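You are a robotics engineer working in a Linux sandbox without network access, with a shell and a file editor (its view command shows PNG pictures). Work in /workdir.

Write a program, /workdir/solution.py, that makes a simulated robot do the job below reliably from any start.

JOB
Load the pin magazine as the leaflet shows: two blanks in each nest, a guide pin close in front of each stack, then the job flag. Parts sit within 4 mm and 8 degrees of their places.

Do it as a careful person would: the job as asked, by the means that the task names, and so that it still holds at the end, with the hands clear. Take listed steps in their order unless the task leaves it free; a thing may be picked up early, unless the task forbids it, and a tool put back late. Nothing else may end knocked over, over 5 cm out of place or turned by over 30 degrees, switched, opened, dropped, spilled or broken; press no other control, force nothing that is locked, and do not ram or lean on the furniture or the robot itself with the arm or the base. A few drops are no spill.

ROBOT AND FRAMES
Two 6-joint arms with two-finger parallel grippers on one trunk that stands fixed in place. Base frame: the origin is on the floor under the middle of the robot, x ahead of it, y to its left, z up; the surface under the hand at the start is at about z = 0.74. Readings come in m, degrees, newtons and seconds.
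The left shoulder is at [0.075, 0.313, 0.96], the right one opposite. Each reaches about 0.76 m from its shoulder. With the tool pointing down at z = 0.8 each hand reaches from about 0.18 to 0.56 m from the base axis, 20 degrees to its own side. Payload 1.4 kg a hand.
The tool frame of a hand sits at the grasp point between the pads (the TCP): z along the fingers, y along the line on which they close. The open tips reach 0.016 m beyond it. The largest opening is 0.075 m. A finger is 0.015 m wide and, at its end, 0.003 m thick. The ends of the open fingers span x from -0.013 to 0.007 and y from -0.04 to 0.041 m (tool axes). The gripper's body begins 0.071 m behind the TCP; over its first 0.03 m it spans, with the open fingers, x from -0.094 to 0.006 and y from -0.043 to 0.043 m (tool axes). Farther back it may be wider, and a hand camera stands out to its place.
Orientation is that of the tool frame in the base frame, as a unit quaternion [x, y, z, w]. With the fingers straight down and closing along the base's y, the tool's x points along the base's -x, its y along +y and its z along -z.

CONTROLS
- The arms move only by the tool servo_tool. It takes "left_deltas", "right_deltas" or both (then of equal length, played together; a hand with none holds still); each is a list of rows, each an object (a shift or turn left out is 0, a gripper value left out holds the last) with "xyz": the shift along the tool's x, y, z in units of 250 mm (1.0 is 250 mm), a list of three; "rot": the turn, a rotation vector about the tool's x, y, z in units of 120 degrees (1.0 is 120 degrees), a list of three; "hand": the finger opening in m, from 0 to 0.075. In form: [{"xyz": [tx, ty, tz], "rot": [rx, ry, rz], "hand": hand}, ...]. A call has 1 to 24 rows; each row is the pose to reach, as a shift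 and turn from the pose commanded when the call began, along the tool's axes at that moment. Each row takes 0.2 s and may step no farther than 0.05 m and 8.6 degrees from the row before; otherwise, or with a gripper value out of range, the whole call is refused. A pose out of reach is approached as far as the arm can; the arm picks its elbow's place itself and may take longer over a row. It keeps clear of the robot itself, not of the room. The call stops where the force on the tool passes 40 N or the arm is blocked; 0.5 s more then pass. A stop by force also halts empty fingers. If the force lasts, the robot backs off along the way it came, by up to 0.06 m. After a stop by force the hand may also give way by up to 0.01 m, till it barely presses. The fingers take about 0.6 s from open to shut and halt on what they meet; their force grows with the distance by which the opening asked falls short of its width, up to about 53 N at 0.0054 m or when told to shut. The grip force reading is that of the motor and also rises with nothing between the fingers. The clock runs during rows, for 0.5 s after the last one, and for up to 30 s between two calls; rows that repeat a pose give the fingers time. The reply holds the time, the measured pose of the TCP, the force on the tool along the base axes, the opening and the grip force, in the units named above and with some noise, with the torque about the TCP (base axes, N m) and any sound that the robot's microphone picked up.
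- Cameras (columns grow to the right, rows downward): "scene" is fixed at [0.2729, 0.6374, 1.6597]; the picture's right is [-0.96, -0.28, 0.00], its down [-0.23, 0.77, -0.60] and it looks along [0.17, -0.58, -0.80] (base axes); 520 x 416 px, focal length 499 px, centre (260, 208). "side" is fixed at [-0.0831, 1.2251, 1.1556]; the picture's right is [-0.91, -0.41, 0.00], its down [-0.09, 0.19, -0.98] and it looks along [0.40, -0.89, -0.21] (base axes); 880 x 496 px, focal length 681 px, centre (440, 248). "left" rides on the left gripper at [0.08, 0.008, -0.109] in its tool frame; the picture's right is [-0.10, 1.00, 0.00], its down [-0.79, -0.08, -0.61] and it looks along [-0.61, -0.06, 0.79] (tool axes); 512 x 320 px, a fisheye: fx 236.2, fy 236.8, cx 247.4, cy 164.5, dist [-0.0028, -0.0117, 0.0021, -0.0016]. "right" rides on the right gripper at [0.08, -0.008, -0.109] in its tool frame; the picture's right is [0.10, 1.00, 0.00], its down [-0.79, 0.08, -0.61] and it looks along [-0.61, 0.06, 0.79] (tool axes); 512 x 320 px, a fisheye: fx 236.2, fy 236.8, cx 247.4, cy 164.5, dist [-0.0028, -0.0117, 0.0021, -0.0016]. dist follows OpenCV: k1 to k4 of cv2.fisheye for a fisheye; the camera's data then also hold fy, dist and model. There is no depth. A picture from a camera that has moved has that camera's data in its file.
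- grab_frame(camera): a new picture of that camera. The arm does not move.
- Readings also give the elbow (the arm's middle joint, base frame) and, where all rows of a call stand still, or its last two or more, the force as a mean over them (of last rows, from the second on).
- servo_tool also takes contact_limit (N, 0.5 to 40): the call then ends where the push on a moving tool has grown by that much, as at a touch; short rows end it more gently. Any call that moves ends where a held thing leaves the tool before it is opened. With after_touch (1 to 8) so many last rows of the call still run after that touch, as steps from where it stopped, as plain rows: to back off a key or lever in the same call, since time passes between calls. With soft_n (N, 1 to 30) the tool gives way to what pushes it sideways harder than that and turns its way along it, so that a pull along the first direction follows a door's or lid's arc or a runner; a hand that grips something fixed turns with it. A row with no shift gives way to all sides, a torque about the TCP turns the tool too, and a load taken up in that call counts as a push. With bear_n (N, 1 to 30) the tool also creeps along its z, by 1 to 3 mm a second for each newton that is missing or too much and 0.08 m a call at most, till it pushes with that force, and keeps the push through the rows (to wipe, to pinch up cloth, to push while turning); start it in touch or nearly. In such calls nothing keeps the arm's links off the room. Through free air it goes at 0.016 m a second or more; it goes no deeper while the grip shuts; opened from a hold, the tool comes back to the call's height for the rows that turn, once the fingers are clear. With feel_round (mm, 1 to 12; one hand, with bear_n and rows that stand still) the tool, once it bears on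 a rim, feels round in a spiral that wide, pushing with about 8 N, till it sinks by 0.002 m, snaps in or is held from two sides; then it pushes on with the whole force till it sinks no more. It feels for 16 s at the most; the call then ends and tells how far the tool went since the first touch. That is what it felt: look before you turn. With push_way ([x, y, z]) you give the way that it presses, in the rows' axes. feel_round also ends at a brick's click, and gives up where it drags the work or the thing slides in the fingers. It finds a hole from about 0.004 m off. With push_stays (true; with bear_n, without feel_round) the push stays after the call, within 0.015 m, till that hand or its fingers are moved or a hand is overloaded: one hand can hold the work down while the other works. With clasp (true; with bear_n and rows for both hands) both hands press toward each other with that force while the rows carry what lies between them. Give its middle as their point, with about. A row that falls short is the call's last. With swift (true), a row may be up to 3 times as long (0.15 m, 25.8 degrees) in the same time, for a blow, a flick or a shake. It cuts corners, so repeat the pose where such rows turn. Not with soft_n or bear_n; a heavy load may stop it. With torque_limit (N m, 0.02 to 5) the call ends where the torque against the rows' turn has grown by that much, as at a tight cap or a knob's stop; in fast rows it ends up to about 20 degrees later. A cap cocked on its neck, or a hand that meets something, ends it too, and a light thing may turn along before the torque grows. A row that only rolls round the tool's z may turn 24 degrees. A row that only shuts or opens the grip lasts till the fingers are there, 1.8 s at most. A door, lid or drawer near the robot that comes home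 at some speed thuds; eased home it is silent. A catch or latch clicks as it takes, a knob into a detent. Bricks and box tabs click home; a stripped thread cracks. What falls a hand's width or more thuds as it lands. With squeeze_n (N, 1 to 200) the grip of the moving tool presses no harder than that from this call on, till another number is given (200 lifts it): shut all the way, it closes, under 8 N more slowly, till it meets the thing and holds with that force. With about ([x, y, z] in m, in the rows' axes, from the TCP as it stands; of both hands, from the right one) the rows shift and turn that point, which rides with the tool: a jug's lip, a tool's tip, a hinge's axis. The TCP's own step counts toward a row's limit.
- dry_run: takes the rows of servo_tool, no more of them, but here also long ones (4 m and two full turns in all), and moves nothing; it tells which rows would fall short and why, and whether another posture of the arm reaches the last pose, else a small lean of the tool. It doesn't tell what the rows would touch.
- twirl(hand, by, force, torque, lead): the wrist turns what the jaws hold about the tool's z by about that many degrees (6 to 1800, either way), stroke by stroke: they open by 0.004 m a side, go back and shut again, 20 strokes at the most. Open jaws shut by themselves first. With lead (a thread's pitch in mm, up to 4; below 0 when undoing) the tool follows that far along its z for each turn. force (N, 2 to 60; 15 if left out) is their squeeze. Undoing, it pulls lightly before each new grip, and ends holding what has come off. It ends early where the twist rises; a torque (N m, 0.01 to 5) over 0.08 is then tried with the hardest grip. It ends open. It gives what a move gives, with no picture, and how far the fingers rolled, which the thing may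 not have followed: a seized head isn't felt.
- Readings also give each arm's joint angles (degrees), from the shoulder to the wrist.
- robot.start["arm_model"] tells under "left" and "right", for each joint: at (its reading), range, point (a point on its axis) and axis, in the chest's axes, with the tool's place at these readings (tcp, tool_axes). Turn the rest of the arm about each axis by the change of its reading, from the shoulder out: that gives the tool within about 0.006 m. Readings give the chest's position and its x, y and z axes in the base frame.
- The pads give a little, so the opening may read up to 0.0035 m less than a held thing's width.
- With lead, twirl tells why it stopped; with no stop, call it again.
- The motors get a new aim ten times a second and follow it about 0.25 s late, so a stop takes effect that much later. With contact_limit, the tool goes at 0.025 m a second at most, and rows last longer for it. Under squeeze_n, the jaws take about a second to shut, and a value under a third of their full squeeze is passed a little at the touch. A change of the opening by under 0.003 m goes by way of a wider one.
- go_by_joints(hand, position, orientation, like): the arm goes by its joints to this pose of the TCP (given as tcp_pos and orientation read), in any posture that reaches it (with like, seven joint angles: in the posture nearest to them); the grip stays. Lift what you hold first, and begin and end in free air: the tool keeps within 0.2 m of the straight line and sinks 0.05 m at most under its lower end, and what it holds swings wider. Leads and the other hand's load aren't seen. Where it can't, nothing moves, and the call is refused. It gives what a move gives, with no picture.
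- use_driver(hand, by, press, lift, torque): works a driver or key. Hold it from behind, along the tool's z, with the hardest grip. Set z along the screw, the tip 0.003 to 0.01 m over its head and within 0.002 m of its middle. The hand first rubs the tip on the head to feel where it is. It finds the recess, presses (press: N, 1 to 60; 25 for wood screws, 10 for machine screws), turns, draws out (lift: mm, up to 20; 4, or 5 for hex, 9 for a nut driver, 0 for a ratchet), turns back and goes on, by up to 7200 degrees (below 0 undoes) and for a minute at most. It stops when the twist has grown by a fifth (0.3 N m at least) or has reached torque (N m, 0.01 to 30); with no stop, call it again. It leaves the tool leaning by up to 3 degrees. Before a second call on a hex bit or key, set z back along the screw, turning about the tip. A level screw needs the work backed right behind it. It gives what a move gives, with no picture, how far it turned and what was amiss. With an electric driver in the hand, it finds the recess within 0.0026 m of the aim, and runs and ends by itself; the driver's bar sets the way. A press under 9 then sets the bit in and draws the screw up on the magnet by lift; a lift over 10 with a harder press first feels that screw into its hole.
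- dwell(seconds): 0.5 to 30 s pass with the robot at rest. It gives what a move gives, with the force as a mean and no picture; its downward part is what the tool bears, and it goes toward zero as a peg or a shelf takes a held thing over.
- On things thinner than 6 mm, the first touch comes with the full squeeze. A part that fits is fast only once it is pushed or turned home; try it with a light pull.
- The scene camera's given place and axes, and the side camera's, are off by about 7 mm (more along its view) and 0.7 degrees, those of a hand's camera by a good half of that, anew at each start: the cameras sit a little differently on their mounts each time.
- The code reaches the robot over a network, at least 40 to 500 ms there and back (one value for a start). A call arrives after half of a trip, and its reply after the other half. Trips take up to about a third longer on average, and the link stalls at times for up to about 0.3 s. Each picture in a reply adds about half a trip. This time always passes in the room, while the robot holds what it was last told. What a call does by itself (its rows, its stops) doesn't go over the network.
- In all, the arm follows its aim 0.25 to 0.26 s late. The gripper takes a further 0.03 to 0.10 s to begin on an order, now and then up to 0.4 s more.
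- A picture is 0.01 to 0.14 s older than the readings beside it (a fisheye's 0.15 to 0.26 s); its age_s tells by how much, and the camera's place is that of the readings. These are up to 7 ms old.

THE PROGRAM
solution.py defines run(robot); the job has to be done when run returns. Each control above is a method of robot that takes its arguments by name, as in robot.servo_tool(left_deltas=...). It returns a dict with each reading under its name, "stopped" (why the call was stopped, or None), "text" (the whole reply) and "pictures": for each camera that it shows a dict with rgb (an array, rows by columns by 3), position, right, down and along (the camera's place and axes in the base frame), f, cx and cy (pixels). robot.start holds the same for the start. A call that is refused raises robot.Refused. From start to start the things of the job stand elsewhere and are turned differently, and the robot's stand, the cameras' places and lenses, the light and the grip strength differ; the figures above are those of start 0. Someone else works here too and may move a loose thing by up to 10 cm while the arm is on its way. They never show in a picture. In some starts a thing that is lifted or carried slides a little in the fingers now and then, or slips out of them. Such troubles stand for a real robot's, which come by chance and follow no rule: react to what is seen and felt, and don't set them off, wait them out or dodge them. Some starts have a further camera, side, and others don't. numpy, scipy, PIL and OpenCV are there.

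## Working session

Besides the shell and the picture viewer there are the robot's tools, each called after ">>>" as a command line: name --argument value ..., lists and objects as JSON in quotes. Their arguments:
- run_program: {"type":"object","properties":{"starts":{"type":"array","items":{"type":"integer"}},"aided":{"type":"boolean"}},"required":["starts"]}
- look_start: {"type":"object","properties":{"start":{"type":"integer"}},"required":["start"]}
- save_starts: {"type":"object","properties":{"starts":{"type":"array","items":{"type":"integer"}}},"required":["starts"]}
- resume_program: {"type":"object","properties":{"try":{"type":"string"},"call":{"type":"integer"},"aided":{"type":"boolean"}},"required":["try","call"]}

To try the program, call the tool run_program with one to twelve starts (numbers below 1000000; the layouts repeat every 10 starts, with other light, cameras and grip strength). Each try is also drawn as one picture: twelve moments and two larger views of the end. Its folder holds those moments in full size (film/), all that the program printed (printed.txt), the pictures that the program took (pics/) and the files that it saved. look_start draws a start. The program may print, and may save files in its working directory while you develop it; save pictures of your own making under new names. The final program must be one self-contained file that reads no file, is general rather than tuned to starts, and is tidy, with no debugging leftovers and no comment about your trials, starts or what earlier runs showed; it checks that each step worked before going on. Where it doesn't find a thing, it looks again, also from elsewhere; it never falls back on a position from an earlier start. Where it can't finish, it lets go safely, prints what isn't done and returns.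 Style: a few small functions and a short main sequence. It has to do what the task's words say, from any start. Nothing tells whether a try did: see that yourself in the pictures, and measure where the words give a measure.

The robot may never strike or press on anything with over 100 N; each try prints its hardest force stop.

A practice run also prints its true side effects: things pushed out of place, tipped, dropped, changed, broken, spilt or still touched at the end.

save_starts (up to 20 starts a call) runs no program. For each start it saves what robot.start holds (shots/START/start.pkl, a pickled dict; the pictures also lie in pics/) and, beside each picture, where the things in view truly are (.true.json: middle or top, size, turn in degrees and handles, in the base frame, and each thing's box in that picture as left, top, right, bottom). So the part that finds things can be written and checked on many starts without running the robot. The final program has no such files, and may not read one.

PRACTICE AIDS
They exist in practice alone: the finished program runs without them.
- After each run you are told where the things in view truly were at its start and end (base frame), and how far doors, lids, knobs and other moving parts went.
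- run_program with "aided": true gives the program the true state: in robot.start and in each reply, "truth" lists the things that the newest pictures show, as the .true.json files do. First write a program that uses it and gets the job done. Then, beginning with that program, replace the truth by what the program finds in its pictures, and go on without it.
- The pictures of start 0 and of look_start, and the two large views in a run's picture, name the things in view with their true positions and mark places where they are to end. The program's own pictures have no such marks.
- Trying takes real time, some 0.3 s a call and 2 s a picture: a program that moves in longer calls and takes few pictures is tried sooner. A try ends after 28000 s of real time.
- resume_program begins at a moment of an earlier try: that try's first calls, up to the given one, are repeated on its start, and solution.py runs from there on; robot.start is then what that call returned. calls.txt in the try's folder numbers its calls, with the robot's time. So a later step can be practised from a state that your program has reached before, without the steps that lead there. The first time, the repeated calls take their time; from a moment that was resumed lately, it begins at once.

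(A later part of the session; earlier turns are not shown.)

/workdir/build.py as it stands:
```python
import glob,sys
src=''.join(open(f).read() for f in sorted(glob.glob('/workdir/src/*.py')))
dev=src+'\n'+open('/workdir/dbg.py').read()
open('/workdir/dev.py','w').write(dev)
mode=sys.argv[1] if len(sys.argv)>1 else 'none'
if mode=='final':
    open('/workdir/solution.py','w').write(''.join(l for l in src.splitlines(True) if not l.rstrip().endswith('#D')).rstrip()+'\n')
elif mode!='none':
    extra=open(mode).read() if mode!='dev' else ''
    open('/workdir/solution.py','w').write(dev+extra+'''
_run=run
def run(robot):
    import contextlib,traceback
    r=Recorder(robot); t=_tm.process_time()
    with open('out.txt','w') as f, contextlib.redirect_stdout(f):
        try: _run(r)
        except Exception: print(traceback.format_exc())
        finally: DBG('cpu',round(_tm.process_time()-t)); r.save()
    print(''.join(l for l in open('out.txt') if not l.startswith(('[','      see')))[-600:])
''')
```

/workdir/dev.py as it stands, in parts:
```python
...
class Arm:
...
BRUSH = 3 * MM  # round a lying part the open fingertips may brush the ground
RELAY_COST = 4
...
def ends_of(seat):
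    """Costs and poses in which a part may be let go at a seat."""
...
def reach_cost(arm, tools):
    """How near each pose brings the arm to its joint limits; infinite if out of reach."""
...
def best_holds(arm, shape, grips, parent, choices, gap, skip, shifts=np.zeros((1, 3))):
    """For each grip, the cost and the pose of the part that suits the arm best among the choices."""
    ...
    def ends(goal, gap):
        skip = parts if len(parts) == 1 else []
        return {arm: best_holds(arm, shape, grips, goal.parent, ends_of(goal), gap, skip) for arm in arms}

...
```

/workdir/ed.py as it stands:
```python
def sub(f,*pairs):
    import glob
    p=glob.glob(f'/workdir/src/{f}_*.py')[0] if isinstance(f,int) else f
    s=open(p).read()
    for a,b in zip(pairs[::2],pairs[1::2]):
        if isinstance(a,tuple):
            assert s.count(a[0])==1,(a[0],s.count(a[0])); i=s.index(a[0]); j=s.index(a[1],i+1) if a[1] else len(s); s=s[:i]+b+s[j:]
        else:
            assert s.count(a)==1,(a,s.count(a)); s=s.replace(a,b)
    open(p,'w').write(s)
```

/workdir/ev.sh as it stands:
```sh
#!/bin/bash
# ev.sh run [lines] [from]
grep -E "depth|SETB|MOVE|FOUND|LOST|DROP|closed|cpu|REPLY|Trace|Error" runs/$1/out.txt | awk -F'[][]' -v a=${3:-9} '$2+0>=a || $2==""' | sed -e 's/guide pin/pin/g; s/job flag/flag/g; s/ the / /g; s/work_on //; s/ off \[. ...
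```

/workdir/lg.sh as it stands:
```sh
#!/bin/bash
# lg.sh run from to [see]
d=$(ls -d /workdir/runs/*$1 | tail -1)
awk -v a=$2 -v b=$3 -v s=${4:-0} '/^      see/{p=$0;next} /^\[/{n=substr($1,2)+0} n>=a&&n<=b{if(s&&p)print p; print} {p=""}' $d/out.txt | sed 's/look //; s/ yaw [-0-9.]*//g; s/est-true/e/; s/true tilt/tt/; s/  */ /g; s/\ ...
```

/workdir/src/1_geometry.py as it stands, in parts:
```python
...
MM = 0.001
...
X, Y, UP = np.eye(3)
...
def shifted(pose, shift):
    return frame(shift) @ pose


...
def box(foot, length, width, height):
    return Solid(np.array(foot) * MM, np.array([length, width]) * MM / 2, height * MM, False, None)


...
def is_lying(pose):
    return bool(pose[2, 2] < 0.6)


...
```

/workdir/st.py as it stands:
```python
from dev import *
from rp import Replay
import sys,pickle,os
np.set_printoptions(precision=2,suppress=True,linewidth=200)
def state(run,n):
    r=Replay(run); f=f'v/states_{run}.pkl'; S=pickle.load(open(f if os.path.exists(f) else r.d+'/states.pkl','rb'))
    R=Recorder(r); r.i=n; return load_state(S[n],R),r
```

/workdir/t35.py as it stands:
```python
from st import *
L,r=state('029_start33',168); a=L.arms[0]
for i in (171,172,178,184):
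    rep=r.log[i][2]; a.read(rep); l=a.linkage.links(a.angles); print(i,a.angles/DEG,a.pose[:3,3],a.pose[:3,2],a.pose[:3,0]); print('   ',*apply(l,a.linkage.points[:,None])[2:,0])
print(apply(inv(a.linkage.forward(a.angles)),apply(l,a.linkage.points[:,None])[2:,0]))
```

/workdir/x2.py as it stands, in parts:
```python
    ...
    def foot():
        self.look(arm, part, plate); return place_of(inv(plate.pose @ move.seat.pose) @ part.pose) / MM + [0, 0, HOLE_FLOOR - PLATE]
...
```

View /workdir/v/a.png

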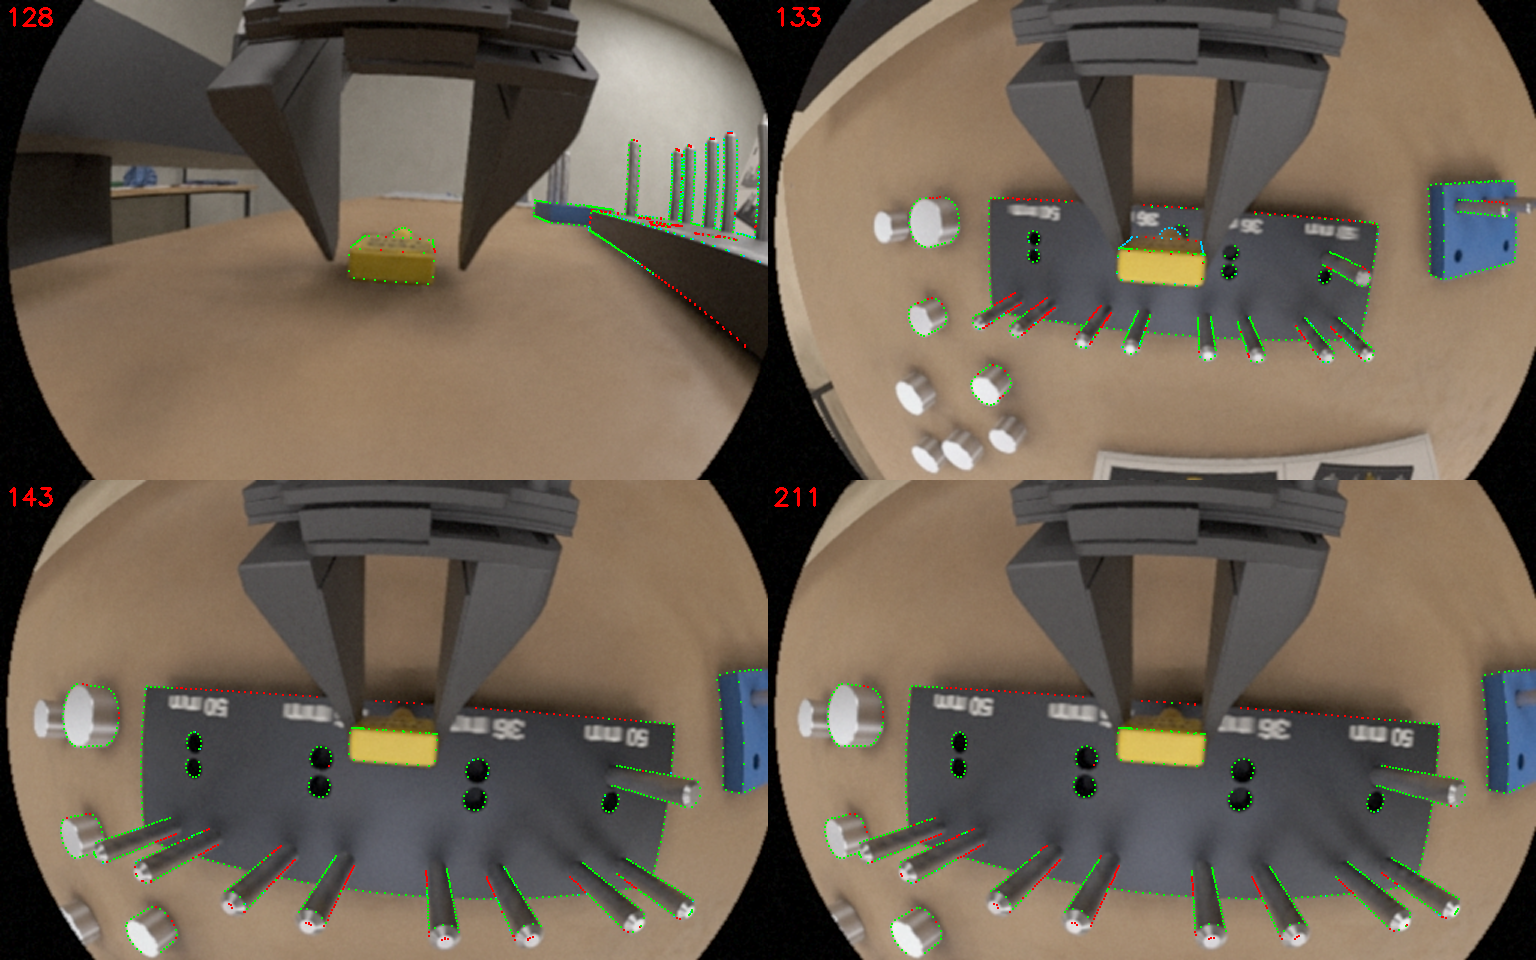

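```bash
cd /workdir && export OMP_NUM_THREADS=1; sed -i 's/(171,172,178,184)/(172,178,184,190,196)/' t35.py; python t35.py
```

```text
172 [ 72.68  42.48  82.28  66.09 114.18 -62.5 ] [ 0.28 -0.01  0.86] [ 0.32  0.31 -0.89] [0.63 0.63 0.45]
    [0.12 0.11 1.15] [ 0.19 -0.11  1.06] [ 0.2  -0.14  0.98] [ 0.2  -0.09  0.96]
178 [ 72.7   40.86  84.47  63.7  114.31 -62.9 ] [ 0.28 -0.01  0.86] [ 0.33  0.29 -0.9 ] [0.63 0.64 0.44]
    [0.12 0.12 1.16] [ 0.19 -0.11  1.07] [ 0.2  -0.13  0.99] [ 0.2  -0.09  0.96]
184 [ 73.74  42.81  81.79  67.39 116.98 -61.1 ] [ 0.28 -0.01  0.87] [ 0.37  0.33 -0.87] [0.61 0.62 0.49]
    [0.12 0.11 1.15] [ 0.18 -0.12  1.06] [ 0.19 -0.14  0.98] [ 0.19 -0.09  0.96]
190 [ 72.6   41.17  84.31  63.53 114.31 -62.7 ] [ 0.28 -0.02  0.86] [ 0.34  0.28 -0.9 ] [0.63 0.64 0.44]
    [0.12 0.11 1.16] [ 0.19 -0.11  1.07] [ 0.2  -0.13  0.99] [ 0.2  -0.09  0.96]
196 [ 73.55  43.1   81.51  67.51 116.72 -60.6 ] [ 0.28 -0.01  0.87] [ 0.36  0.33 -0.87] [0.61 0.62 0.49]
    [0.12 0.11 1.15] [ 0.18 -0.12  1.06] [ 0.19 -0.14  0.98] [ 0.19 -0.09  0.96]
[[ 0.12 -0.19 -0.27]
 [-0.02  0.02 -0.23]
 [-0.06  0.03 -0.17]
 [-0.04  0.   -0.13]]
```

```bash
cd /workdir && export OMP_NUM_THREADS=1 OPENBLAS_NUM_THREADS=1 && python - <<'E'
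from ed import sub
sub(1,"BEAM = box((70, 0, 810), 230, 860, 72)","BEAM = box((70, 0, 740), 230, 860, 142)  # the robot's own, with the room under it")
sub(4,"BRUSH = 3 * MM","BRUSH = 5 * MM",
"""    def ends(goal, gap):
        skip = parts if len(parts) == 1 else []
        return {arm: best_holds(arm, shape, grips, goal.parent, ends_of(goal), gap, skip) for arm in arms}
""","""    def ends(goal, gap):
        skip = parts if len(parts) == 1 else []
        return {arm: best_holds(arm, shape, grips, goal.parent, ends_of(goal), gap, skip) for arm in arms}
""",
"""    shifts = shifts + BRUSH * is_lying(choices[1][0]) * UP
    tools = shifted((parent.pose @ choices[1] @ grips[:, None])[:, :, None], shifts)
    costs = choices[0] + reach_cost(arm, tools).max(2)
""","""    lying = is_lying(choices[1][0])
    tools = shifted((parent.pose @ choices[1] @ grips[:, None])[:, :, None], shifts + lying * BRUSH * UP)
    costs = np.where(lying | faces_foot(grips)[:, None], choices[0] + reach_cost(arm, tools).max(2), np.inf)
""",
"(grips[:, 2, 2] < -0.3), 3 * RELAY_COST","faces_foot(grips), 3 * RELAY_COST",
"""def likenesses(shape, pose):""","""def faces_foot(grips):
    \"\"\"Whether grips let a part be stood up while the camera watches its foot.\"\"\"
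    return (grips[:, 2, 2] < -0.3) & (grips[:, 2, 0] < 0.3)


def likenesses(shape, pose):""")
E
python build.py none; (timeout 550 python t34.py 1 15 1 > v/o1.txt &); timeout 550 python t34.py 0 15 1 | cut -c1-150; sleep 3; cat v/o1.txt
```

```text
jo r=0.46 yaw=-113 z=0.019 tilt=124: [l e spot c20 p120 b0 h55 13s] [r e hole c10 p56 b0 h46 13s] [l b flag c2 p24 b0 h46 0s]
jo r=0.53 yaw=34 z=0.026 tilt=91: [l e spot c19 p135 b0 h46 13s] [r b flag c13 p56 b0 h46 12s]
jo r=0.50 yaw=140 z=0.026 tilt=90: [l e spot c18 p45 b-0 h46 13s] [l e hole c8 p56 b0 h46 12s] [r b flag c1 p12 b0 h46 0s]
jo r=0.54 yaw=-96 z=0.000 tilt=90: NONE
jo r=0.54 yaw=40 z=0.012 tilt=111: NONE
jo r=0.53 yaw=-148 z=0.000 tilt=90: [l e spot c18 p45 b-0 h46 11s] [l e hole c8 p56 b0 h46 11s] [r b flag c1 p12 b0 h46 0s]
jo r=0.54 yaw=43 z=0.017 tilt=119: [l e spot c19 p145 b0 h46 12s] [r e hole c10 p56 b0 h46 11s] [l b flag c2 p24 b0 h46 0s]
jo r=0.47 yaw=61 z=0.000 tilt=90: [l e spot c26 p75 b0 h55 12s] [l e hole c7 p56 b0 h46 11s] [l b flag c0 p24 b0 h46 0s]
jo r=0.60 yaw=-46 z=0.000 tilt=90: [l e spot c19 p135 b0 h46 13s] [l e hole c8 p56 b0 h46 13s] [r b flag c1 p12 b0 h46 0s]
jo r=0.45 yaw=125 z=0.026 tilt=90: [l e hole c8 p45 b0 h46 13s] [l b flag c0 p24 b0 h46 0s]
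jo r=0.53 yaw=72 z=0.026 tilt=90: [l e spot c19 p120 b0 h46 13s] [r b flag c13 p56 b0 h46 11s]
jo r=0.56 yaw=-49 z=0.000 tilt=90: [l e spot c19 p120 b0 h46 11s] [l e hole c8 p56 b0 h46 10s] [r b flag c1 p12 b0 h46 0s]
jo r=0.55 yaw=-15 z=0.000 tilt=90: [l e spot c19 p120 b0 h46 11s] [r e hole c10 p56 b0 h46 11s] [l b flag c2 p24 b0 h46 0s]
jo r=0.46 yaw=-78 z=0.000 tilt=90: [l e hole c7 p63 b0 h46 11s] [l b flag c0 p24 b0 h46 0s]
jo r=0.64 yaw=15 z=0.000 tilt=90: [l e spot c19 p135 b0 h46 11s] [l e hole c8 p56 b0 h46 10s] [r b flag c1 p12 b0 h46 0s]
13
jo r=0.37 yaw=-172 z=0.000 tilt=90: [l e spot c18 p56 b-0 h46 13s] [r e hole c10 p56 b0 h46 13s] [l b flag c2 p24 b0 h46 0s]
jo r=0.57 yaw=-39 z=0.000 tilt=90: [l e spot c19 p120 b0 h46 12s] [r b flag c13 p56 b0 h46 12s]
jo r=0.44 yaw=-152 z=0.011 tilt=110: [l e spot c18 p56 b-0 h46 12s] [l e hole c8 p56 b0 h46 13s] [r b flag c1 p12 b0 h46 0s]
jo r=0.47 yaw=-153 z=0.026 tilt=90: [l e spot c18 p45 b-0 h46 12s] [r e hole c10 p56 b0 h46 11s] [l b flag c2 p24 b0 h46 0s]
jo r=0.52 yaw=-86 z=0.015 tilt=116: [l e spot c18 p135 b0 h46 11s] [r b flag c13 p56 b0 h46 11s]
jo r=0.55 yaw=42 z=0.026 tilt=90: [l e spot c19 p120 b0 h46 12s] [l e hole c8 p56 b0 h46 11s] [r b flag c1 p12 b0 h46 0s]
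jo r=0.47 yaw=-136 z=0.000 tilt=90: [l e spot c20 p90 b0 h55 13s] [r e hole c10 p56 b0 h46 11s] [l b flag c2 p24 b0 h46 0s]
jo r=0.62 yaw=24 z=0.000 tilt=90: [l e spot c19 p135 b0 h46 13s] [r b flag c13 p56 b0 h46 13s]
jo r=0.61 yaw=26 z=0.000 tilt=90: [l e spot c19 p135 b0 h46 13s] [l e hole c8 p56 b0 h46 11s] [r b flag c1 p12 b0 h46 0s]
jo r=0.41 yaw=-167 z=0.016 tilt=118: [l e spot c18 p90 b-0 h46 11s] [r e hole c10 p56 b0 h46 10s] [l b flag c2 p24 b0 h46 0s]
jo r=0.45 yaw=-119 z=0.015 tilt=116: [l e spot c18 p63 b-0 h46 11s] [r b flag c13 p56 b0 h46 10s]
jo r=0.51 yaw=-131 z=0.000 tilt=90: [l e spot c18 p45 b-0 h46 11s] [l e hole c8 p56 b0 h46 10s] [r b flag c1 p12 b0 h46 0s]
jo r=0.60 yaw=80 z=0.000 tilt=90: NONE
```

```bash
cd /workdir && python build.py dev && rm -f runs/02[6-9]_*/seen.pkl
```

```text
(no output)
```

>>> run_program --starts '[60,61,62,63,64,65,66,67,68,69]' --aided true

```text
start 60: the program ran to its end; ended at 625 s after 395 calls; force stops 0; side effects: none; picture: runs/030_start60/film.png
truly, at the start (base frame, m): pin magazine middle [0.453, 0.08, 0.789], turned -69.0 degrees; large blank middle [0.347, -0.154, 0.756], turned -89.0 degrees; large blank middle [0.539, -0.378, 0.756], turned 132.0 degrees; small blank middle [0.431, -0.25, 0.756], turned -41.0 degrees; small blank middle [0.661, -0.157, 0.756], turned 79.0 degrees; small blank middle [0.532, -0.142, 0.756], turned 10.0 degrees; small blank middle [0.337, -0.222, 0.756], turned -26.0 degrees; large blank middle [0.651, -0.268, 0.756], turned -142.0 degrees; large blank middle [0.518, -0.238, 0.756], turned 46.0 degrees; guide pin middle [0.578, 0.416, 0.792], turned -121.0 degrees; guide pin middle [0.555, 0.377, 0.792], turned -121.0 degrees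; guide pin middle [0.532, 0.338, 0.792], turned -121.0 degrees; guide pin middle [0.621, 0.39, 0.792], turned -121.0 degrees; job flag middle [0.574, 0.313, 0.781], turned -121.0 degrees; pin rack middle [0.576, 0.364, 0.753], turned -121.0 degrees
truly, at the end (base frame, m): pin magazine middle [0.453, 0.08, 0.789], turned -69.0 degrees; large blank middle [0.416, 0.205, 0.78], turned -9.0 degrees; large blank middle [0.416, 0.205, 0.812], turned 163.0 degrees; small blank middle [0.487, 0.048, 0.812], turned 20.0 degrees; small blank middle [0.487, 0.048, 0.78], turned 103.0 degrees; small blank middle [0.455, 0.127, 0.78], turned 21.0 degrees; small blank middle [0.455, 0.128, 0.812], turned 65.0 degrees; large blank middle [0.51, -0.036, 0.78], turned -121.0 degrees; large blank middle [0.51, -0.036, 0.812], turned 67.0 degrees; guide pin middle [0.463, 0.038, 0.792], turned -108.0 degrees; guide pin middle [0.432, 0.118, 0.792], turned -108.0 degrees; guide pin middle [0.48, -0.047, 0.792], turned -108.0 degrees; guide pin middle [0.386, 0.193, 0.792], turned -108.0 degrees; job flag middle [0.42, 0.068, 0.781], turned -68.0 degrees
The magazine is loaded.

start 61: the program ran to its end; ended at 717 s after 382 calls; force stops 0; side effects: none; picture: runs/030_start61/film.png
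truly, at the start (base frame, m): pin magazine middle [0.561, -0.043, 0.789], turned -76.0 degrees; large blank middle [0.421, -0.278, 0.756], turned -76.0 degrees; large blank middle [0.625, -0.492, 0.756], turned -96.0 degrees; small blank middle [0.4, -0.381, 0.756], turned -47.0 degrees; small blank middle [0.642, -0.267, 0.756], turned -78.0 degrees; small blank middle [0.561, -0.324, 0.756], turned 21.0 degrees; small blank middle [0.462, -0.473, 0.756], turned -41.0 degrees; large blank middle [0.728, -0.387, 0.756], turned 9.0 degrees; large blank middle [0.57, -0.406, 0.756], turned 20.0 degrees; guide pin middle [0.448, 0.353, 0.792], turned -121.0 degrees; guide pin middle [0.425, 0.314, 0.792], turned -121.0 degrees; guide pin middle [0.402, 0.276, 0.792], turned -121.0 degrees; guide pin middle [0.491, 0.327, 0.792], turned -121.0 degrees; job flag middle [0.444, 0.25, 0.781], turned -121.0 degrees; pin rack middle [0.446, 0.301, 0.753], turned -121.0 degrees
truly, at the end (base frame, m): pin magazine middle [0.561, -0.043, 0.789], turned -76.0 degrees; large blank middle [0.54, 0.085, 0.812], turned -111.0 degrees; large blank middle [0.54, 0.085, 0.78], turned -51.0 degrees; small blank middle [0.591, -0.08, 0.812], turned 28.0 degrees; small blank middle [0.591, -0.08, 0.78], turned -73.0 degrees; small blank middle [0.57, 0.004, 0.812], turned 36.0 degrees; small blank middle [0.57, 0.003, 0.78], turned -6.0 degrees; large blank middle [0.602, -0.167, 0.812], turned 24.0 degrees; large blank middle [0.603, -0.165, 0.78], turned 45.0 degrees; guide pin middle [0.545, -0.003, 0.792], turned -125.0 degrees; guide pin middle [0.508, 0.077, 0.792], turned -106.0 degrees; guide pin middle [0.572, -0.174, 0.792], turned -166.0 degrees; guide pin middle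 [0.566, -0.086, 0.792], turned -146.0 degrees; job flag middle [0.527, -0.052, 0.781], turned -78.0 degrees
The magazine is loaded.

start 62: the program ran to its end; ended at 1025 s after 404 calls; force stops 0; side effects: none; picture: runs/030_start62/film.png
truly, at the start (base frame, m): pin magazine middle [0.461, -0.067, 0.789], turned -160.0 degrees; large blank middle [0.657, -0.24, 0.756], turned -127.0 degrees; large blank middle [0.614, -0.502, 0.756], turned -57.0 degrees; small blank middle [0.485, -0.282, 0.756], turned -143.0 degrees; small blank middle [0.7, -0.329, 0.756], turned -69.0 degrees; small blank middle [0.551, -0.226, 0.756], turned -48.0 degrees; small blank middle [0.538, -0.425, 0.756], turned -48.0 degrees; large blank middle [0.705, -0.412, 0.756], turned 3.0 degrees; large blank middle [0.621, -0.4, 0.756], turned 32.0 degrees; guide pin middle [0.426, 0.29, 0.792], turned -56.0 degrees; guide pin middle [0.451, 0.252, 0.792], turned -56.0 degrees; guide pin middle [0.476, 0.215, 0.792], turned -56.0 degrees; guide pin middle [0.468, 0.318, 0.792], turned -56.0 degrees; job flag middle [0.518, 0.243, 0.781], turned -56.0 degrees; pin rack middle [0.472, 0.266, 0.753], turned -56.0 degrees
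truly, at the end (base frame, m): pin magazine middle [0.461, -0.067, 0.789], turned -160.0 degrees; large blank middle [0.657, -0.24, 0.756], turned -127.0 degrees; large blank middle [0.344, -0.123, 0.78], turned -96.0 degrees; small blank middle [0.3, -0.298, 0.756], turned -143.0 degrees; small blank middle [0.7, -0.329, 0.756], turned -69.0 degrees; small blank middle [0.551, -0.226, 0.756], turned -48.0 degrees; small blank middle [0.538, -0.425, 0.756], turned -48.0 degrees; large blank middle [0.705, -0.412, 0.756], turned 3.0 degrees; large blank middle [0.586, -0.033, 0.78], turned 63.0 degrees; guide pin middle [0.426, 0.29, 0.792], turned -56.0 degrees; guide pin middle [0.451, 0.252, 0.792], turned -56.0 degrees; guide pin middle [0.476, 0.215, 0.792], turned -56.0 degrees; guide pin middle [0.468, 0.318, 0.792], turned -56.0 degrees; job flag middle [0.518, 0.243, 0.781], turned -56.0 degrees
here it was.
Setback: the magazine is not where it was.
Setback: the magazine is not where it was.
Setback: the magazine is not where it was.
Setback: the magazine is not where it was.
Setback: the magazine is not where it was.
Setback: the magazine is not where it was.
Setback: the magazine is not where it was.
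Not done: the lower blank of nest 2, the lower blank of nest 3, the upper blank of nest 1, the upper blank of nest 4, the upper blank of nest 2, the upper blank of nest 3, the guide pin of nest 1, the guide pin of nest 4, the guide pin of nest 2, the guide pin of nest 3, the job flag.

start 63: the program ran to its end; ended at 792 s after 455 calls; force stops 0; side effects: none; picture: runs/030_start63/film.png
truly, at the start (base frame, m): pin magazine middle [0.53, 0.138, 0.789], turned -8.0 degrees; large blank middle [0.42, 0.013, 0.756], turned -98.0 degrees; large blank middle [0.67, -0.292, 0.756], turned -72.0 degrees; small blank middle [0.437, -0.08, 0.756], turned 37.0 degrees; small blank middle [0.719, -0.105, 0.756], turned -70.0 degrees; small blank middle [0.639, -0.06, 0.756], turned -24.0 degrees; small blank middle [0.486, -0.289, 0.756], turned 41.0 degrees; large blank middle [0.705, -0.209, 0.756], turned 21.0 degrees; large blank middle [0.525, -0.116, 0.756], turned 17.0 degrees; guide pin middle [0.5, 0.541, 0.792], turned -102.0 degrees; guide pin middle [0.49, 0.497, 0.792], turned -102.0 degrees; guide pin middle [0.481, 0.453, 0.792], turned -102.0 degrees; guide pin middle [0.549, 0.53, 0.792], turned -102.0 degrees; job flag middle [0.53, 0.442, 0.781], turned -102.0 degrees; pin rack middle [0.515, 0.492, 0.753], turned -102.0 degrees
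truly, at the end (base frame, m): pin magazine middle [0.53, 0.138, 0.789], turned -8.0 degrees; large blank middle [0.66, 0.131, 0.78], turned -18.0 degrees; large blank middle [0.405, 0.166, 0.812], turned 8.0 degrees; small blank middle [0.575, 0.151, 0.78], turned 99.0 degrees; small blank middle [0.575, 0.152, 0.812], turned -19.0 degrees; small blank middle [0.491, 0.164, 0.78], turned 37.0 degrees; small blank middle [0.49, 0.164, 0.812], turned 143.0 degrees; large blank middle [0.658, 0.13, 0.812], turned 72.0 degrees; large blank middle [0.405, 0.167, 0.78], turned 78.0 degrees; guide pin middle [0.572, 0.127, 0.792], turned 142.0 degrees; guide pin middle [0.487, 0.139, 0.792], turned -68.0 degrees; guide pin middle [0.655, 0.099, 0.792], turned 151.0 degrees; guide pin middle [0.399, 0.135, 0.792], turned -68.0 degrees; job flag middle [0.525, 0.104, 0.781], turned -8.0 degrees
Setback: the small blank does not show clearly.
The magazine is loaded.

start 64: the program ran to its end; ended at 724 s after 439 calls; force stops 0; side effects: none; picture: runs/030_start64/film.png
truly, at the start (base frame, m): pin magazine middle [0.531, -0.073, 0.789], turned -72.0 degrees; large blank middle [0.506, -0.316, 0.756], turned -86.0 degrees; large blank middle [0.696, -0.495, 0.756], turned -178.0 degrees; small blank middle [0.433, -0.359, 0.756], turned -63.0 degrees; small blank middle [0.717, -0.265, 0.756], turned -21.0 degrees; small blank middle [0.732, -0.188, 0.756], turned -44.0 degrees; small blank middle [0.523, -0.412, 0.756], turned -21.0 degrees; large blank middle [0.797, -0.378, 0.756], turned 13.0 degrees; large blank middle [0.687, -0.419, 0.756], turned 16.0 degrees; guide pin middle [0.466, 0.303, 0.792], turned -100.0 degrees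; guide pin middle [0.458, 0.259, 0.792], turned -100.0 degrees; guide pin middle [0.45, 0.214, 0.792], turned -100.0 degrees; guide pin middle [0.515, 0.294, 0.792], turned -100.0 degrees; job flag middle [0.499, 0.205, 0.781], turned -100.0 degrees; pin rack middle [0.482, 0.254, 0.753], turned -100.0 degrees
truly, at the end (base frame, m): pin magazine middle [0.531, -0.073, 0.789], turned -72.0 degrees; large blank middle [0.501, 0.052, 0.78], turned -68.0 degrees; large blank middle [0.5, 0.052, 0.812], turned -140.0 degrees; small blank middle [0.564, -0.108, 0.78], turned -4.0 degrees; small blank middle [0.536, -0.026, 0.812], turned -13.0 degrees; small blank middle [0.563, -0.108, 0.812], turned -55.0 degrees; small blank middle [0.536, -0.027, 0.78], turned 7.0 degrees; large blank middle [0.582, -0.193, 0.812], turned 31.0 degrees; large blank middle [0.582, -0.192, 0.78], turned 44.0 degrees; guide pin middle [0.47, 0.042, 0.792], turned -82.0 degrees; guide pin middle [0.512, -0.034, 0.792], turned -82.0 degrees; guide pin middle [0.551, -0.202, 0.792], turned -131.0 degrees; guide pin middle [0.539, -0.116, 0.792], turned -101.0 degrees; job flag middle [0.498, -0.085, 0.781], turned -72.0 degrees
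Setback: the large blank is not where it was.
The magazine is loaded.

start 65: the program ran to its end; ended at 712 s after 434 calls; force stops 0; side effects: none; picture: runs/030_start65/film.png
truly, at the start (base frame, m): pin magazine middle [0.533, 0.086, 0.789], turned -31.0 degrees; large blank middle [0.545, -0.142, 0.756], turned -92.0 degrees; large blank middle [0.642, -0.412, 0.756], turned -124.0 degrees; small blank middle [0.439, -0.232, 0.756], turned 47.0 degrees; small blank middle [0.681, -0.097, 0.756], turned -21.0 degrees; small blank middle [0.571, -0.253, 0.756], turned -42.0 degrees; small blank middle [0.403, -0.301, 0.756], turned -18.0 degrees; large blank middle [0.751, -0.213, 0.756], turned 11.0 degrees; large blank middle [0.658, -0.314, 0.756], turned 41.0 degrees; guide pin middle [0.494, 0.42, 0.792], turned -73.0 degrees; guide pin middle [0.507, 0.377, 0.792], turned -73.0 degrees; guide pin middle [0.52, 0.334, 0.792], turned -73.0 degrees; guide pin middle [0.541, 0.434, 0.792], turned -73.0 degrees; job flag middle [0.568, 0.348, 0.781], turned -73.0 degrees; pin rack middle [0.531, 0.384, 0.753], turned -73.0 degrees
truly, at the end (base frame, m): pin magazine middle [0.533, 0.086, 0.789], turned -31.0 degrees; large blank middle [0.428, 0.162, 0.812], turned -39.0 degrees; large blank middle [0.651, 0.029, 0.78], turned -64.0 degrees; small blank middle [0.507, 0.125, 0.812], turned 57.0 degrees; small blank middle [0.507, 0.124, 0.78], turned 20.0 degrees; small blank middle [0.581, 0.081, 0.78], turned -22.0 degrees; small blank middle [0.58, 0.082, 0.812], turned -18.0 degrees; large blank middle [0.65, 0.03, 0.812], turned 51.0 degrees; large blank middle [0.428, 0.162, 0.78], turned 101.0 degrees; guide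 pin middle [0.494, 0.104, 0.792], turned -31.0 degrees; guide pin middle [0.568, 0.06, 0.792], turned -50.0 degrees; guide pin middle [0.633, 0.002, 0.792], turned 180.0 degrees; guide pin middle [0.412, 0.134, 0.792], turned -31.0 degrees; job flag middle [0.516, 0.056, 0.781], turned -31.0 degrees
Setback: the large blank is not where it was.
The magazine is loaded.

start 66: the program ran to its end; ended at 705 s after 418 calls; force stops 0; side effects: none; picture: runs/030_start66/film.png
truly, at the start (base frame, m): pin magazine middle [0.498, 0.033, 0.789], turned -108.0 degrees; large blank middle [0.392, -0.203, 0.756], turned -80.0 degrees; large blank middle [0.696, -0.389, 0.756], turned -85.0 degrees; small blank middle [0.49, -0.256, 0.756], turned -63.0 degrees; small blank middle [0.648, -0.209, 0.756], turned -56.0 degrees; small blank middle [0.579, -0.198, 0.756], turned -77.0 degrees; small blank middle [0.378, -0.277, 0.756], turned 77.0 degrees; large blank middle [0.677, -0.304, 0.756], turned 27.0 degrees; large blank middle [0.588, -0.343, 0.756], turned 13.0 degrees; guide pin middle [0.52, 0.412, 0.792], turned -98.0 degrees; guide pin middle [0.514, 0.367, 0.792], turned -98.0 degrees; guide pin middle [0.507, 0.323, 0.792], turned -98.0 degrees; guide pin middle [0.57, 0.404, 0.792], turned -98.0 degrees; job flag middle [0.557, 0.315, 0.781], turned -98.0 degrees; pin rack middle [0.538, 0.363, 0.753], turned -98.0 degrees
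truly, at the end (base frame, m): pin magazine middle [0.498, 0.033, 0.789], turned -108.0 degrees; large blank middle [0.548, 0.152, 0.78], turned -39.0 degrees; large blank middle [0.549, 0.152, 0.812], turned -82.0 degrees; small blank middle [0.504, -0.013, 0.78], turned -90.0 degrees; small blank middle [0.504, -0.015, 0.812], turned -84.0 degrees; small blank middle [0.531, 0.067, 0.812], turned -114.0 degrees; small blank middle [0.53, 0.069, 0.78], turned 120.0 degrees; large blank middle [0.469, -0.093, 0.812], turned 9.0 degrees; large blank middle [0.469, -0.094, 0.78], turned -4.0 degrees; guide pin middle [0.48, -0.007, 0.792], turned -128.0 degrees; guide pin middle [0.518, 0.162, 0.792], turned -128.0 degrees; guide pin middle [0.506, 0.075, 0.792], turned -118.0 degrees; guide pin middle [0.438, -0.084, 0.792], turned -128.0 degrees; job flag middle [0.465, 0.043, 0.781], turned -107.0 degrees
The magazine is loaded.

start 67: the program ran to its end; ended at 997 s after 622 calls; force stops 0; side effects: none; picture: runs/030_start67/film.png
truly, at the start (base frame, m): pin magazine middle [0.494, 0.183, 0.789], turned 7.0 degrees; large blank middle [0.671, -0.02, 0.756], turned -95.0 degrees; large blank middle [0.616, -0.286, 0.756], turned -92.0 degrees; small blank middle [0.462, -0.12, 0.756], turned 166.0 degrees; small blank middle [0.602, -0.006, 0.756], turned -84.0 degrees; small blank middle [0.677, -0.102, 0.756], turned -38.0 degrees; small blank middle [0.537, -0.278, 0.756], turned -20.0 degrees; large blank middle [0.733, -0.232, 0.756], turned 37.0 degrees; large blank middle [0.624, -0.194, 0.756], turned 30.0 degrees; guide pin middle [0.504, 0.473, 0.792], turned -119.0 degrees; guide pin middle [0.482, 0.434, 0.792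], turned -119.0 degrees; guide pin middle [0.46, 0.395, 0.792], turned -119.0 degrees; guide pin middle [0.548, 0.449, 0.792], turned -119.0 degrees; job flag middle [0.504, 0.37, 0.781], turned -119.0 degrees; pin rack middle [0.504, 0.422, 0.753], turned -119.0 degrees
truly, at the end (base frame, m): pin magazine middle [0.494, 0.183, 0.789], turned 7.0 degrees; large blank middle [0.621, 0.209, 0.78], turned -146.0 degrees; large blank middle [0.365, 0.178, 0.812], turned 6.0 degrees; small blank middle [0.534, 0.208, 0.812], turned -165.0 degrees; small blank middle [0.449, 0.197, 0.812], turned -5.0 degrees; small blank middle [0.449, 0.197, 0.78], turned 44.0 degrees; small blank middle [0.534, 0.208, 0.78], turned 60.0 degrees; large blank middle [0.622, 0.209, 0.812], turned 88.0 degrees; large blank middle [0.364, 0.178, 0.78], turned 119.0 degrees; guide pin middle [0.625, 0.177, 0.792], turned 146.0 degrees; guide pin middle [0.369, 0.146, 0.792], turned 137.0 degrees; guide pin middle [0.538, 0.182, 0.792], turned 148.0 degrees; guide pin middle [0.452, 0.172, 0.792], turned 130.0 degrees; job flag middle [0.498, 0.148, 0.781], turned 7.0 degrees
Setback: the left arm stopped: stopped in row 8 (left hand): the held thing left the tool; the commanded pose is now the measured one.
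Setback: the guide pin is no longer between the fingers.
The magazine is loaded.

start 68: the program ran to its end; ended at 2007 s after 1411 calls; force stops 0; side effects: none; picture: runs/030_start68/film.png
truly, at the start (base frame, m): pin magazine middle [0.495, -0.06, 0.789], turned -153.0 degrees; large blank middle [0.385, -0.257, 0.756], turned -102.0 degrees; large blank middle [0.565, -0.432, 0.756], turned -111.0 degrees; small blank middle [0.495, -0.276, 0.756], turned 64.0 degrees; small blank middle [0.66, -0.243, 0.756], turned -37.0 degrees; small blank middle [0.555, -0.257, 0.756], turned 7.0 degrees; small blank middle [0.391, -0.338, 0.756], turned 20.0 degrees; large blank middle [0.654, -0.352, 0.756], turned -9.0 degrees; large blank middle [0.572, -0.325, 0.756], turned 1.0 degrees; guide pin middle [0.567, 0.394, 0.792], turned -101.0 degrees; guide pin middle [0.558, 0.35, 0.792], turned -101.0 degrees; guide pin middle [0.549, 0.306, 0.792], turned -101.0 degrees; guide pin middle [0.616, 0.384, 0.792], turned -101.0 degrees; job flag middle [0.598, 0.296, 0.781], turned -101.0 degrees; pin rack middle [0.582, 0.345, 0.753], turned -101.0 degrees
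truly, at the end (base frame, m): pin magazine middle [0.495, -0.06, 0.789], turned -153.0 degrees; large blank middle [0.615, -0.013, 0.78], turned -89.0 degrees; large blank middle [0.384, -0.128, 0.78], turned -152.0 degrees; small blank middle [0.465, -0.097, 0.78], turned 170.0 degrees; small blank middle [0.542, -0.059, 0.78], turned -40.0 degrees; small blank middle [0.542, -0.058, 0.812], turned 4.0 degrees; small blank middle [0.465, -0.098, 0.812], turned 150.0 degrees; large blank middle [0.614, -0.01, 0.812], turned 20.0 degrees; large blank middle [0.384, -0.128, 0.812], turned -72.0 degrees; guide pin middle [0.567, 0.394, 0.792], turned -101.0 degrees; guide pin middle [0.558, 0.35, 0.792], turned -101.0 degrees; guide pin middle [0.549, 0.306, 0.792], turned -101.0 degrees; guide pin middle [0.327, 0.006, 0.746], turned -141.0 degrees; job flag middle [0.598, 0.296, 0.781], turned -101.0 degrees
ack: the left hand stays 5 mm off its goal.
Setback: the left hand stays 5 mm off its goal.
Setback: the left hand stays 4 mm off its goal.
Setback: the left hand stays 5 mm off its goal.
Setback: the left hand stays 6 mm off its goal.
Setback: the left hand stays 5 mm off its goal.
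Setback: the left hand stays 5 mm off its goal.
Setback: the left hand stays 5 mm off its goal.
Setback: the left hand stays 5 mm off its goal.
Setback: the left hand stays 5 mm off its goal.
Not done: the guide pin of nest 1, the guide pin of nest 4, the guide pin of nest 2, the guide pin of nest 3, the job flag.

start 69: the program ran to its end; ended at 704 s after 431 calls; force stops 0; side effects: none; picture: runs/030_start69/film.png
truly, at the start (base frame, m): pin magazine middle [0.502, 0.037, 0.789], turned -108.0 degrees; large blank middle [0.455, -0.21, 0.756], turned 28.0 degrees; large blank middle [0.635, -0.461, 0.756], turned -90.0 degrees; small blank middle [0.499, -0.298, 0.756], turned -58.0 degrees; small blank middle [0.645, -0.298, 0.756], turned -45.0 degrees; small blank middle [0.528, -0.192, 0.756], turned 17.0 degrees; small blank middle [0.456, -0.396, 0.756], turned -32.0 degrees; large blank middle [0.738, -0.363, 0.756], turned 13.0 degrees; large blank middle [0.602, -0.382, 0.756], turned 46.0 degrees; guide pin middle [0.479, 0.376, 0.792], turned -115.0 degrees; guide pin middle [0.46, 0.335, 0.792], turned -115.0 degrees; guide pin middle [0.441, 0.294, 0.792], turned -115.0 degrees; guide pin middle [0.524, 0.354, 0.792], turned -115.0 degrees; job flag middle [0.486, 0.273, 0.781], turned -115.0 degrees; pin rack middle [0.483, 0.324, 0.753], turned -115.0 degrees
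truly, at the end (base frame, m): pin magazine middle [0.502, 0.037, 0.789], turned -108.0 degrees; large blank middle [0.553, 0.157, 0.78], turned 61.0 degrees; large blank middle [0.471, -0.089, 0.812], turned -98.0 degrees; small blank middle [0.507, -0.009, 0.78], turned -74.0 degrees; small blank middle [0.534, 0.072, 0.812], turned -62.0 degrees; small blank middle [0.534, 0.073, 0.78], turned -22.0 degrees; small blank middle [0.507, -0.01, 0.812], turned -10.0 degrees; large blank middle [0.551, 0.155, 0.812], turned 24.0 degrees; large blank middle [0.472, -0.088, 0.78], turned 38.0 degrees; guide pin middle [0.51, 0.08, 0.792], turned -148.0 degrees; guide pin middle [0.441, -0.078, 0.792], turned -138.0 degrees; guide pin middle [0.522, 0.167, 0.792], turned -138.0 degrees; guide pin middle [0.483, -0.002, 0.792], turned -148.0 degrees; job flag middle [0.469, 0.049, 0.781], turned -108.0 degrees
The magazine is loaded.
```

```bash
cd /workdir; ./ev.sh 030_start62 22; echo; ./ev.sh 030_start68 24 250
```

```text
[31] MOVE a free spot right 4.2 pitch 35 spin -40 tip [-2.6 0. 12. ]
[39] closed 0.0491 [-1.5 0.3 2.5]
[56] MOVE lower blank of nest 1 left 0.2 pitch 45 spin 10 tip [-1.4 0. 12. ]
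[65] LOST large blank
[65] FOUND large blank est [ -20.1 -105.3 16. ] tilt 0.0 yaw 159 | est-true [-0.7 0.4 -0. ] true tilt 0 yaw 252.0
[65] SETBACK large blank is not where it was
[65] MOVE lower blank of nest 1 left 0.2 pitch 45 spin 10 tip [-1.4 0. 12. ]
[74] closed 0.0493 [-0.6 0.1 3.2]
[90] MOVE lower blank of nest 4 right 0.8 pitch 35 spin 10 tip [-2.6 0. 12. ]
[101] closed 0.0491 [-1.9 0.3 1.7]
[116] MOVE lower blank of nest 2 right 2.8 pitch 0 spin -180 tip [-4.5 0. 12. ]
[125] closed 0.0348 [-1.6 0.3 2.2]
[133] LOST magazine
[133] SETBACK magazine is not where it was
[146] FOUND magazine 
[146] MOVE lower blank of nest 2 right 1.3 pitch 1 spin -170 tip [-2.8 0.1 12.1]
[156] LOST magazine
[156] SETBACK magazine is not where it was
[168] FOUND magazine 
[168] MOVE lower blank of nest 2 right 1.3 pitch 1 spin -170 tip [-2.8 0.1 12. ]
[178] LOST magazine
[178] SETBACK magazine is not where it was

[277] SETBACK left hand stays 5 mm off its goal
[278] MOVE upper blank of nest 1 left 0.2 pitch 46 spin 10 tip [-1.1 0.1 11.5]
[326] MOVE upper blank of nest 1 left 0.5 slide pitch 52 spin 0 tip [-0.5 0. 12. ]
[377] SETBACK left hand stays 6 mm off its goal
[377] MOVE upper blank of nest 1 left 0.4 slide pitch 52 spin 0 tip [-0.5 0. 12. ]
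[428] SETBACK left hand stays 5 mm off its goal
[428] MOVE upper blank of nest 1 left 0.8 slide pitch 52 spin 0 tip [-0.5 0. 12. ]
[479] SETBACK left hand stays 4 mm off its goal
[479] MOVE upper blank of nest 1 left 1.0 slide pitch 59 spin 0 tip [ 0.6 0. 12. ]
[530] closed 0.049 [-0.1 -0.1 -0.5]
[545] MOVE upper blank of nest 4 right 0.5 pitch 35 spin 10 tip [-2.6 0. 12. ]
[557] closed 0.0493 [0. 0.1 2.7]
[574] MOVE a free spot right 4.9 pitch 35 spin -40 tip [-2.6 0. 12. ]
[584] closed 0.035 [-3. 0.5 -0.3]
[598] MOVE upper blank of nest 2 left 0.9 pitch 45 spin 0 tip [-1.4 0. 12. ]
[611] closed 0.035 [ 2. -0.2 -0.6]
[659] MOVE upper blank of nest 3 right 1.6 pitch 0 spin -180 tip [-4.5 0. 12. ]
[671] closed 0.035 [2. 0.9 0.2]
[685] MOVE pin of nest 1 left 1.6 pitch 45 spin 0 tip [-1.4 0. 77. ]
[697] closed 0.0109 [-0.9 0. 1.5]
[701] SETBACK something is in part's way
[702] MOVE pin of nest 1 left 1.0 pitch 46 spin 0 tip [-0.4 0. 76.9]
[705] SETBACK something is in part's way
[706] MOVE pin of nest 1 left 1.0 pitch 46 spin 0 tip [-0.4 0. 76.8]
```

```bash
cd /workdir && export OMP_NUM_THREADS=1; ./lg.sh 030_start62 112 134 see 150 | cut -c1-150; echo; ./ev.sh 030_start68 12 | tail -9; ./lg.sh 030_start68 226 262 see 170 | cut -c1-170; python ov.py 030_start62 128,131,133,156,
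```

```text
 see ma0.82/1.0/538 la1.00/0.2/83 la0.94/0.4/35
[116] right est [129.2 11.5 40.] tilt 0.0 | e [0.1 -1.1 -0.] tt 0 F [0.2 -0.8 -1.2]
[116] MOVE the lower blank of nest 2 right 2.8 pitch 0 spin -180 tip [-4.5 0. 12.] off [0. -0. 0.]
 see ma!0.65/3.6/360 ma!0.66/2.1/358 ma0.65/3.6/360 sm0.87/2.1/45 sm!0.61/0.8/31 sm0.85/1.5/26 sm!0.67/2.3/39 sm0.89/0.9/38 la!0.60/0.4/30 la!0.42/1.7
[120] right est [48.5 210.2 16.] tilt 0.0 | e [-2.5 -0. -0.] tt 0 F [4.2 0.3 1.]
 see ma!0.63/2.4/342 ma!0.64/1.6/341 ma0.64/2.3/342 sm0.80/1.1/65 sm0.93/0.1/14 sm!0.77/0.8/48 sm!0.79/0.2/48 sm0.75/0.8/48
[122] right est [48.8 210.3 16.] tilt 0.0 | e [-2.2 0. -0.] tt 0 F [-0.4 -0.1 1.1]
 see (1.2) (0.7) ma!0.67/1.5/291 ma0.67/1.5/291 sm0.90/1.5/78 sm0.89/1.2/54
[124] right est [49.1 210.1 16.] tilt 0.0 | e [-1.8 -0.1 -0.] tt 0 F [-0.3 0.4 1.4]
[125] closed 0.0348 [-1.6 0.3 2.2]
 see ma!0.60/1.7/560 ma!0.28/3.6/569 sm0.88/0.5/78 la0.92/1.5/48 la1.00/0.1/28
[129] right est [-45.6 0.9 147.1] tilt 6.7 | e [-0.1 0.3 -0.9] tt 7 F [-0.9 -1.2 -1.5]
 see ma!0.25/3.2/565 ma!0.25/3.3/566 sm0.90/0.4/78 la0.90/0.0/48 la1.00/0.2/28
[130] right est [-45.6 0.9 147.1] tilt 6.7 | e [-0. 0.3 -0.9] tt 7 F [-0.9 -1.2 -1.5]
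 see ma!0.54/0.6/692 ma!0.36/4.4/714 sm0.90/0.5/70 la0.94/0.2/52 la1.00/0.2/29
[132] right est [-43.2 0.3 55.5] tilt 0.2 | e [0.4 0.4 -0.5] tt 1 F [-2.9 -1.8 -0.7]
 see ma!0.23/4.2/740 ma!0.37/2.6/711 sm0.86/0.4/70 la0.96/0.1/52 la1.00/0.1/30
[133] LOST magazine
 see ma!0.25/1.2/410 ma!0.37/3.9/443 ma!0.29/1.3/524 ma!0.41/2.1/623 ma!0.30/1.0/580 ma!0.37/2.4/746 ma!0.28/0.9/583 ma!0.45/1.8/674 ma!0.25/0.8/605 m
[133] SETBACK work_on the magazine is not where it was
Setback: the magazine is not where it was.

[66] closed 0.0493 [ 1.1 -0.7 0.8]
[67] REPLY {'stopped': 'stopped in row 8 (right hand): held thing left tool; commanded pose is now measured one', 'stopped in row 
[67] SETBACK right arm stopped: stopped in row 8 (right hand): held thing left tool; commanded pose is now measured one
[68] SETBACK grip large blank is no longer between fingers
[73] FOUND large blank est [107.6 359.6 16. ] tilt 0.0 yaw 153 | est-true [-1.1 -1.4 -0. ] true tilt 0 yaw 44.0
[73] MOVE lower blank of nest 4 right 0.5 pitch 35 spin 10 tip [-2.6 0. 12. ]
[82] closed 0.0493 [-0.8 0.9 2.4]
[96] MOVE a free spot right 4.9 pitch 35 spin -40 tip [-2.6 0. 12. ]
[108] closed 0.035 [-0.7 0.7 1. ]
 see ma0.85/1.2/324 ra1.00/0.3/54 la0.91/0.4/44 gu0.98/0.6/42 sm0.78/0.2/32 la0.68/0.4/37 jo0.94/0.4/31 sm0.73/0.3/33
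[227] left est [-54. -194.1 16.] tilt 0.0 | e [0.7 -0.8 -0.] tt 0 F [-0.2 -0.2 0.3]
 see ma!0.65/0.6/311 ma!0.60/1.6/310 ma0.65/0.6/311 ra1.00/0.5/62 la0.97/0.5/92 gu1.00/0.4/46 sm0.91/0.7/22 jo0.67/0.4/36 la0.92/0.2/26 sm0.66/0.6/35
[229] left est [-54. -194. 16.] tilt 0.0 | e [0.7 -0.8 -0.] tt 0 F [0.5 -1. 1.4]
 see (3.0) (0.9) (2.6) (0.4) ma!0.59/0.9/259 ra0.86/0.5/63 la0.98/1.0/102 gu0.76/0.3/49 jo0.86/0.5/29 la0.83/0.5/24 sm0.69/0.5/36
[233] left est [-53.9 -194.1 16.] tilt 0.0 | e [0.8 -0.8 -0.] tt 0 F [-0.3 -0.7 1.]
[234] closed 0.0493 [-0.3 -0.4 -0.2]
 see ma0.94/0.7/331 la0.91/0.5/103 la1.00/1.0/66 sm0.83/0.3/48 sm0.80/0.5/35 sm!0.79/0.4/14 sm0.79/0.4/14
[238] left est [-124. -13.8 137.3] tilt 0.6 | e [-0.9 -1.4 0.3] tt 1 F [-6.1 2.1 -2.4]
 see ma0.84/1.1/395 la0.93/0.5/103 la1.00/0.3/43 sm0.98/0.3/58 sm0.88/0.3/40 la0.93/0.4/14
[240] left est [-124.3 -11.7 78.2] tilt 0.9 | e [-0.8 -0.5 0.2] tt 1 F [-0.3 -0.6 0.]
 see (10.1) (7.7) (7.0) (6.1) (6.1) (6.2) (6.2) (6.1) ma!0.78/0.8/381 ma0.79/0.8/381 la0.90/0.8/103 la1.00/0.6/50 sm0.98/0.2/63 sm0.85/0.5/41
[250] left est [-126. 4.5 72.2] tilt 0.4 | e [-0.8 -0.9 0.2] tt 0 F [0.2 0.6 -0.6]
 see (6.0) (5.5) (2.4) (2.3) (2.4) (2.4) (2.5) (2.5) ma!0.79/0.4/364 ma0.79/0.5/364 la0.91/0.8/103 la1.00/0.6/53 sm1.00/0.3/63 sm0.90/0.5/41
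[259] left est [-127.6 7.6 72.7] tilt 1.9 | e [-0.7 -1. -0.3] tt 2 F [2.4 0. -0.9]
```

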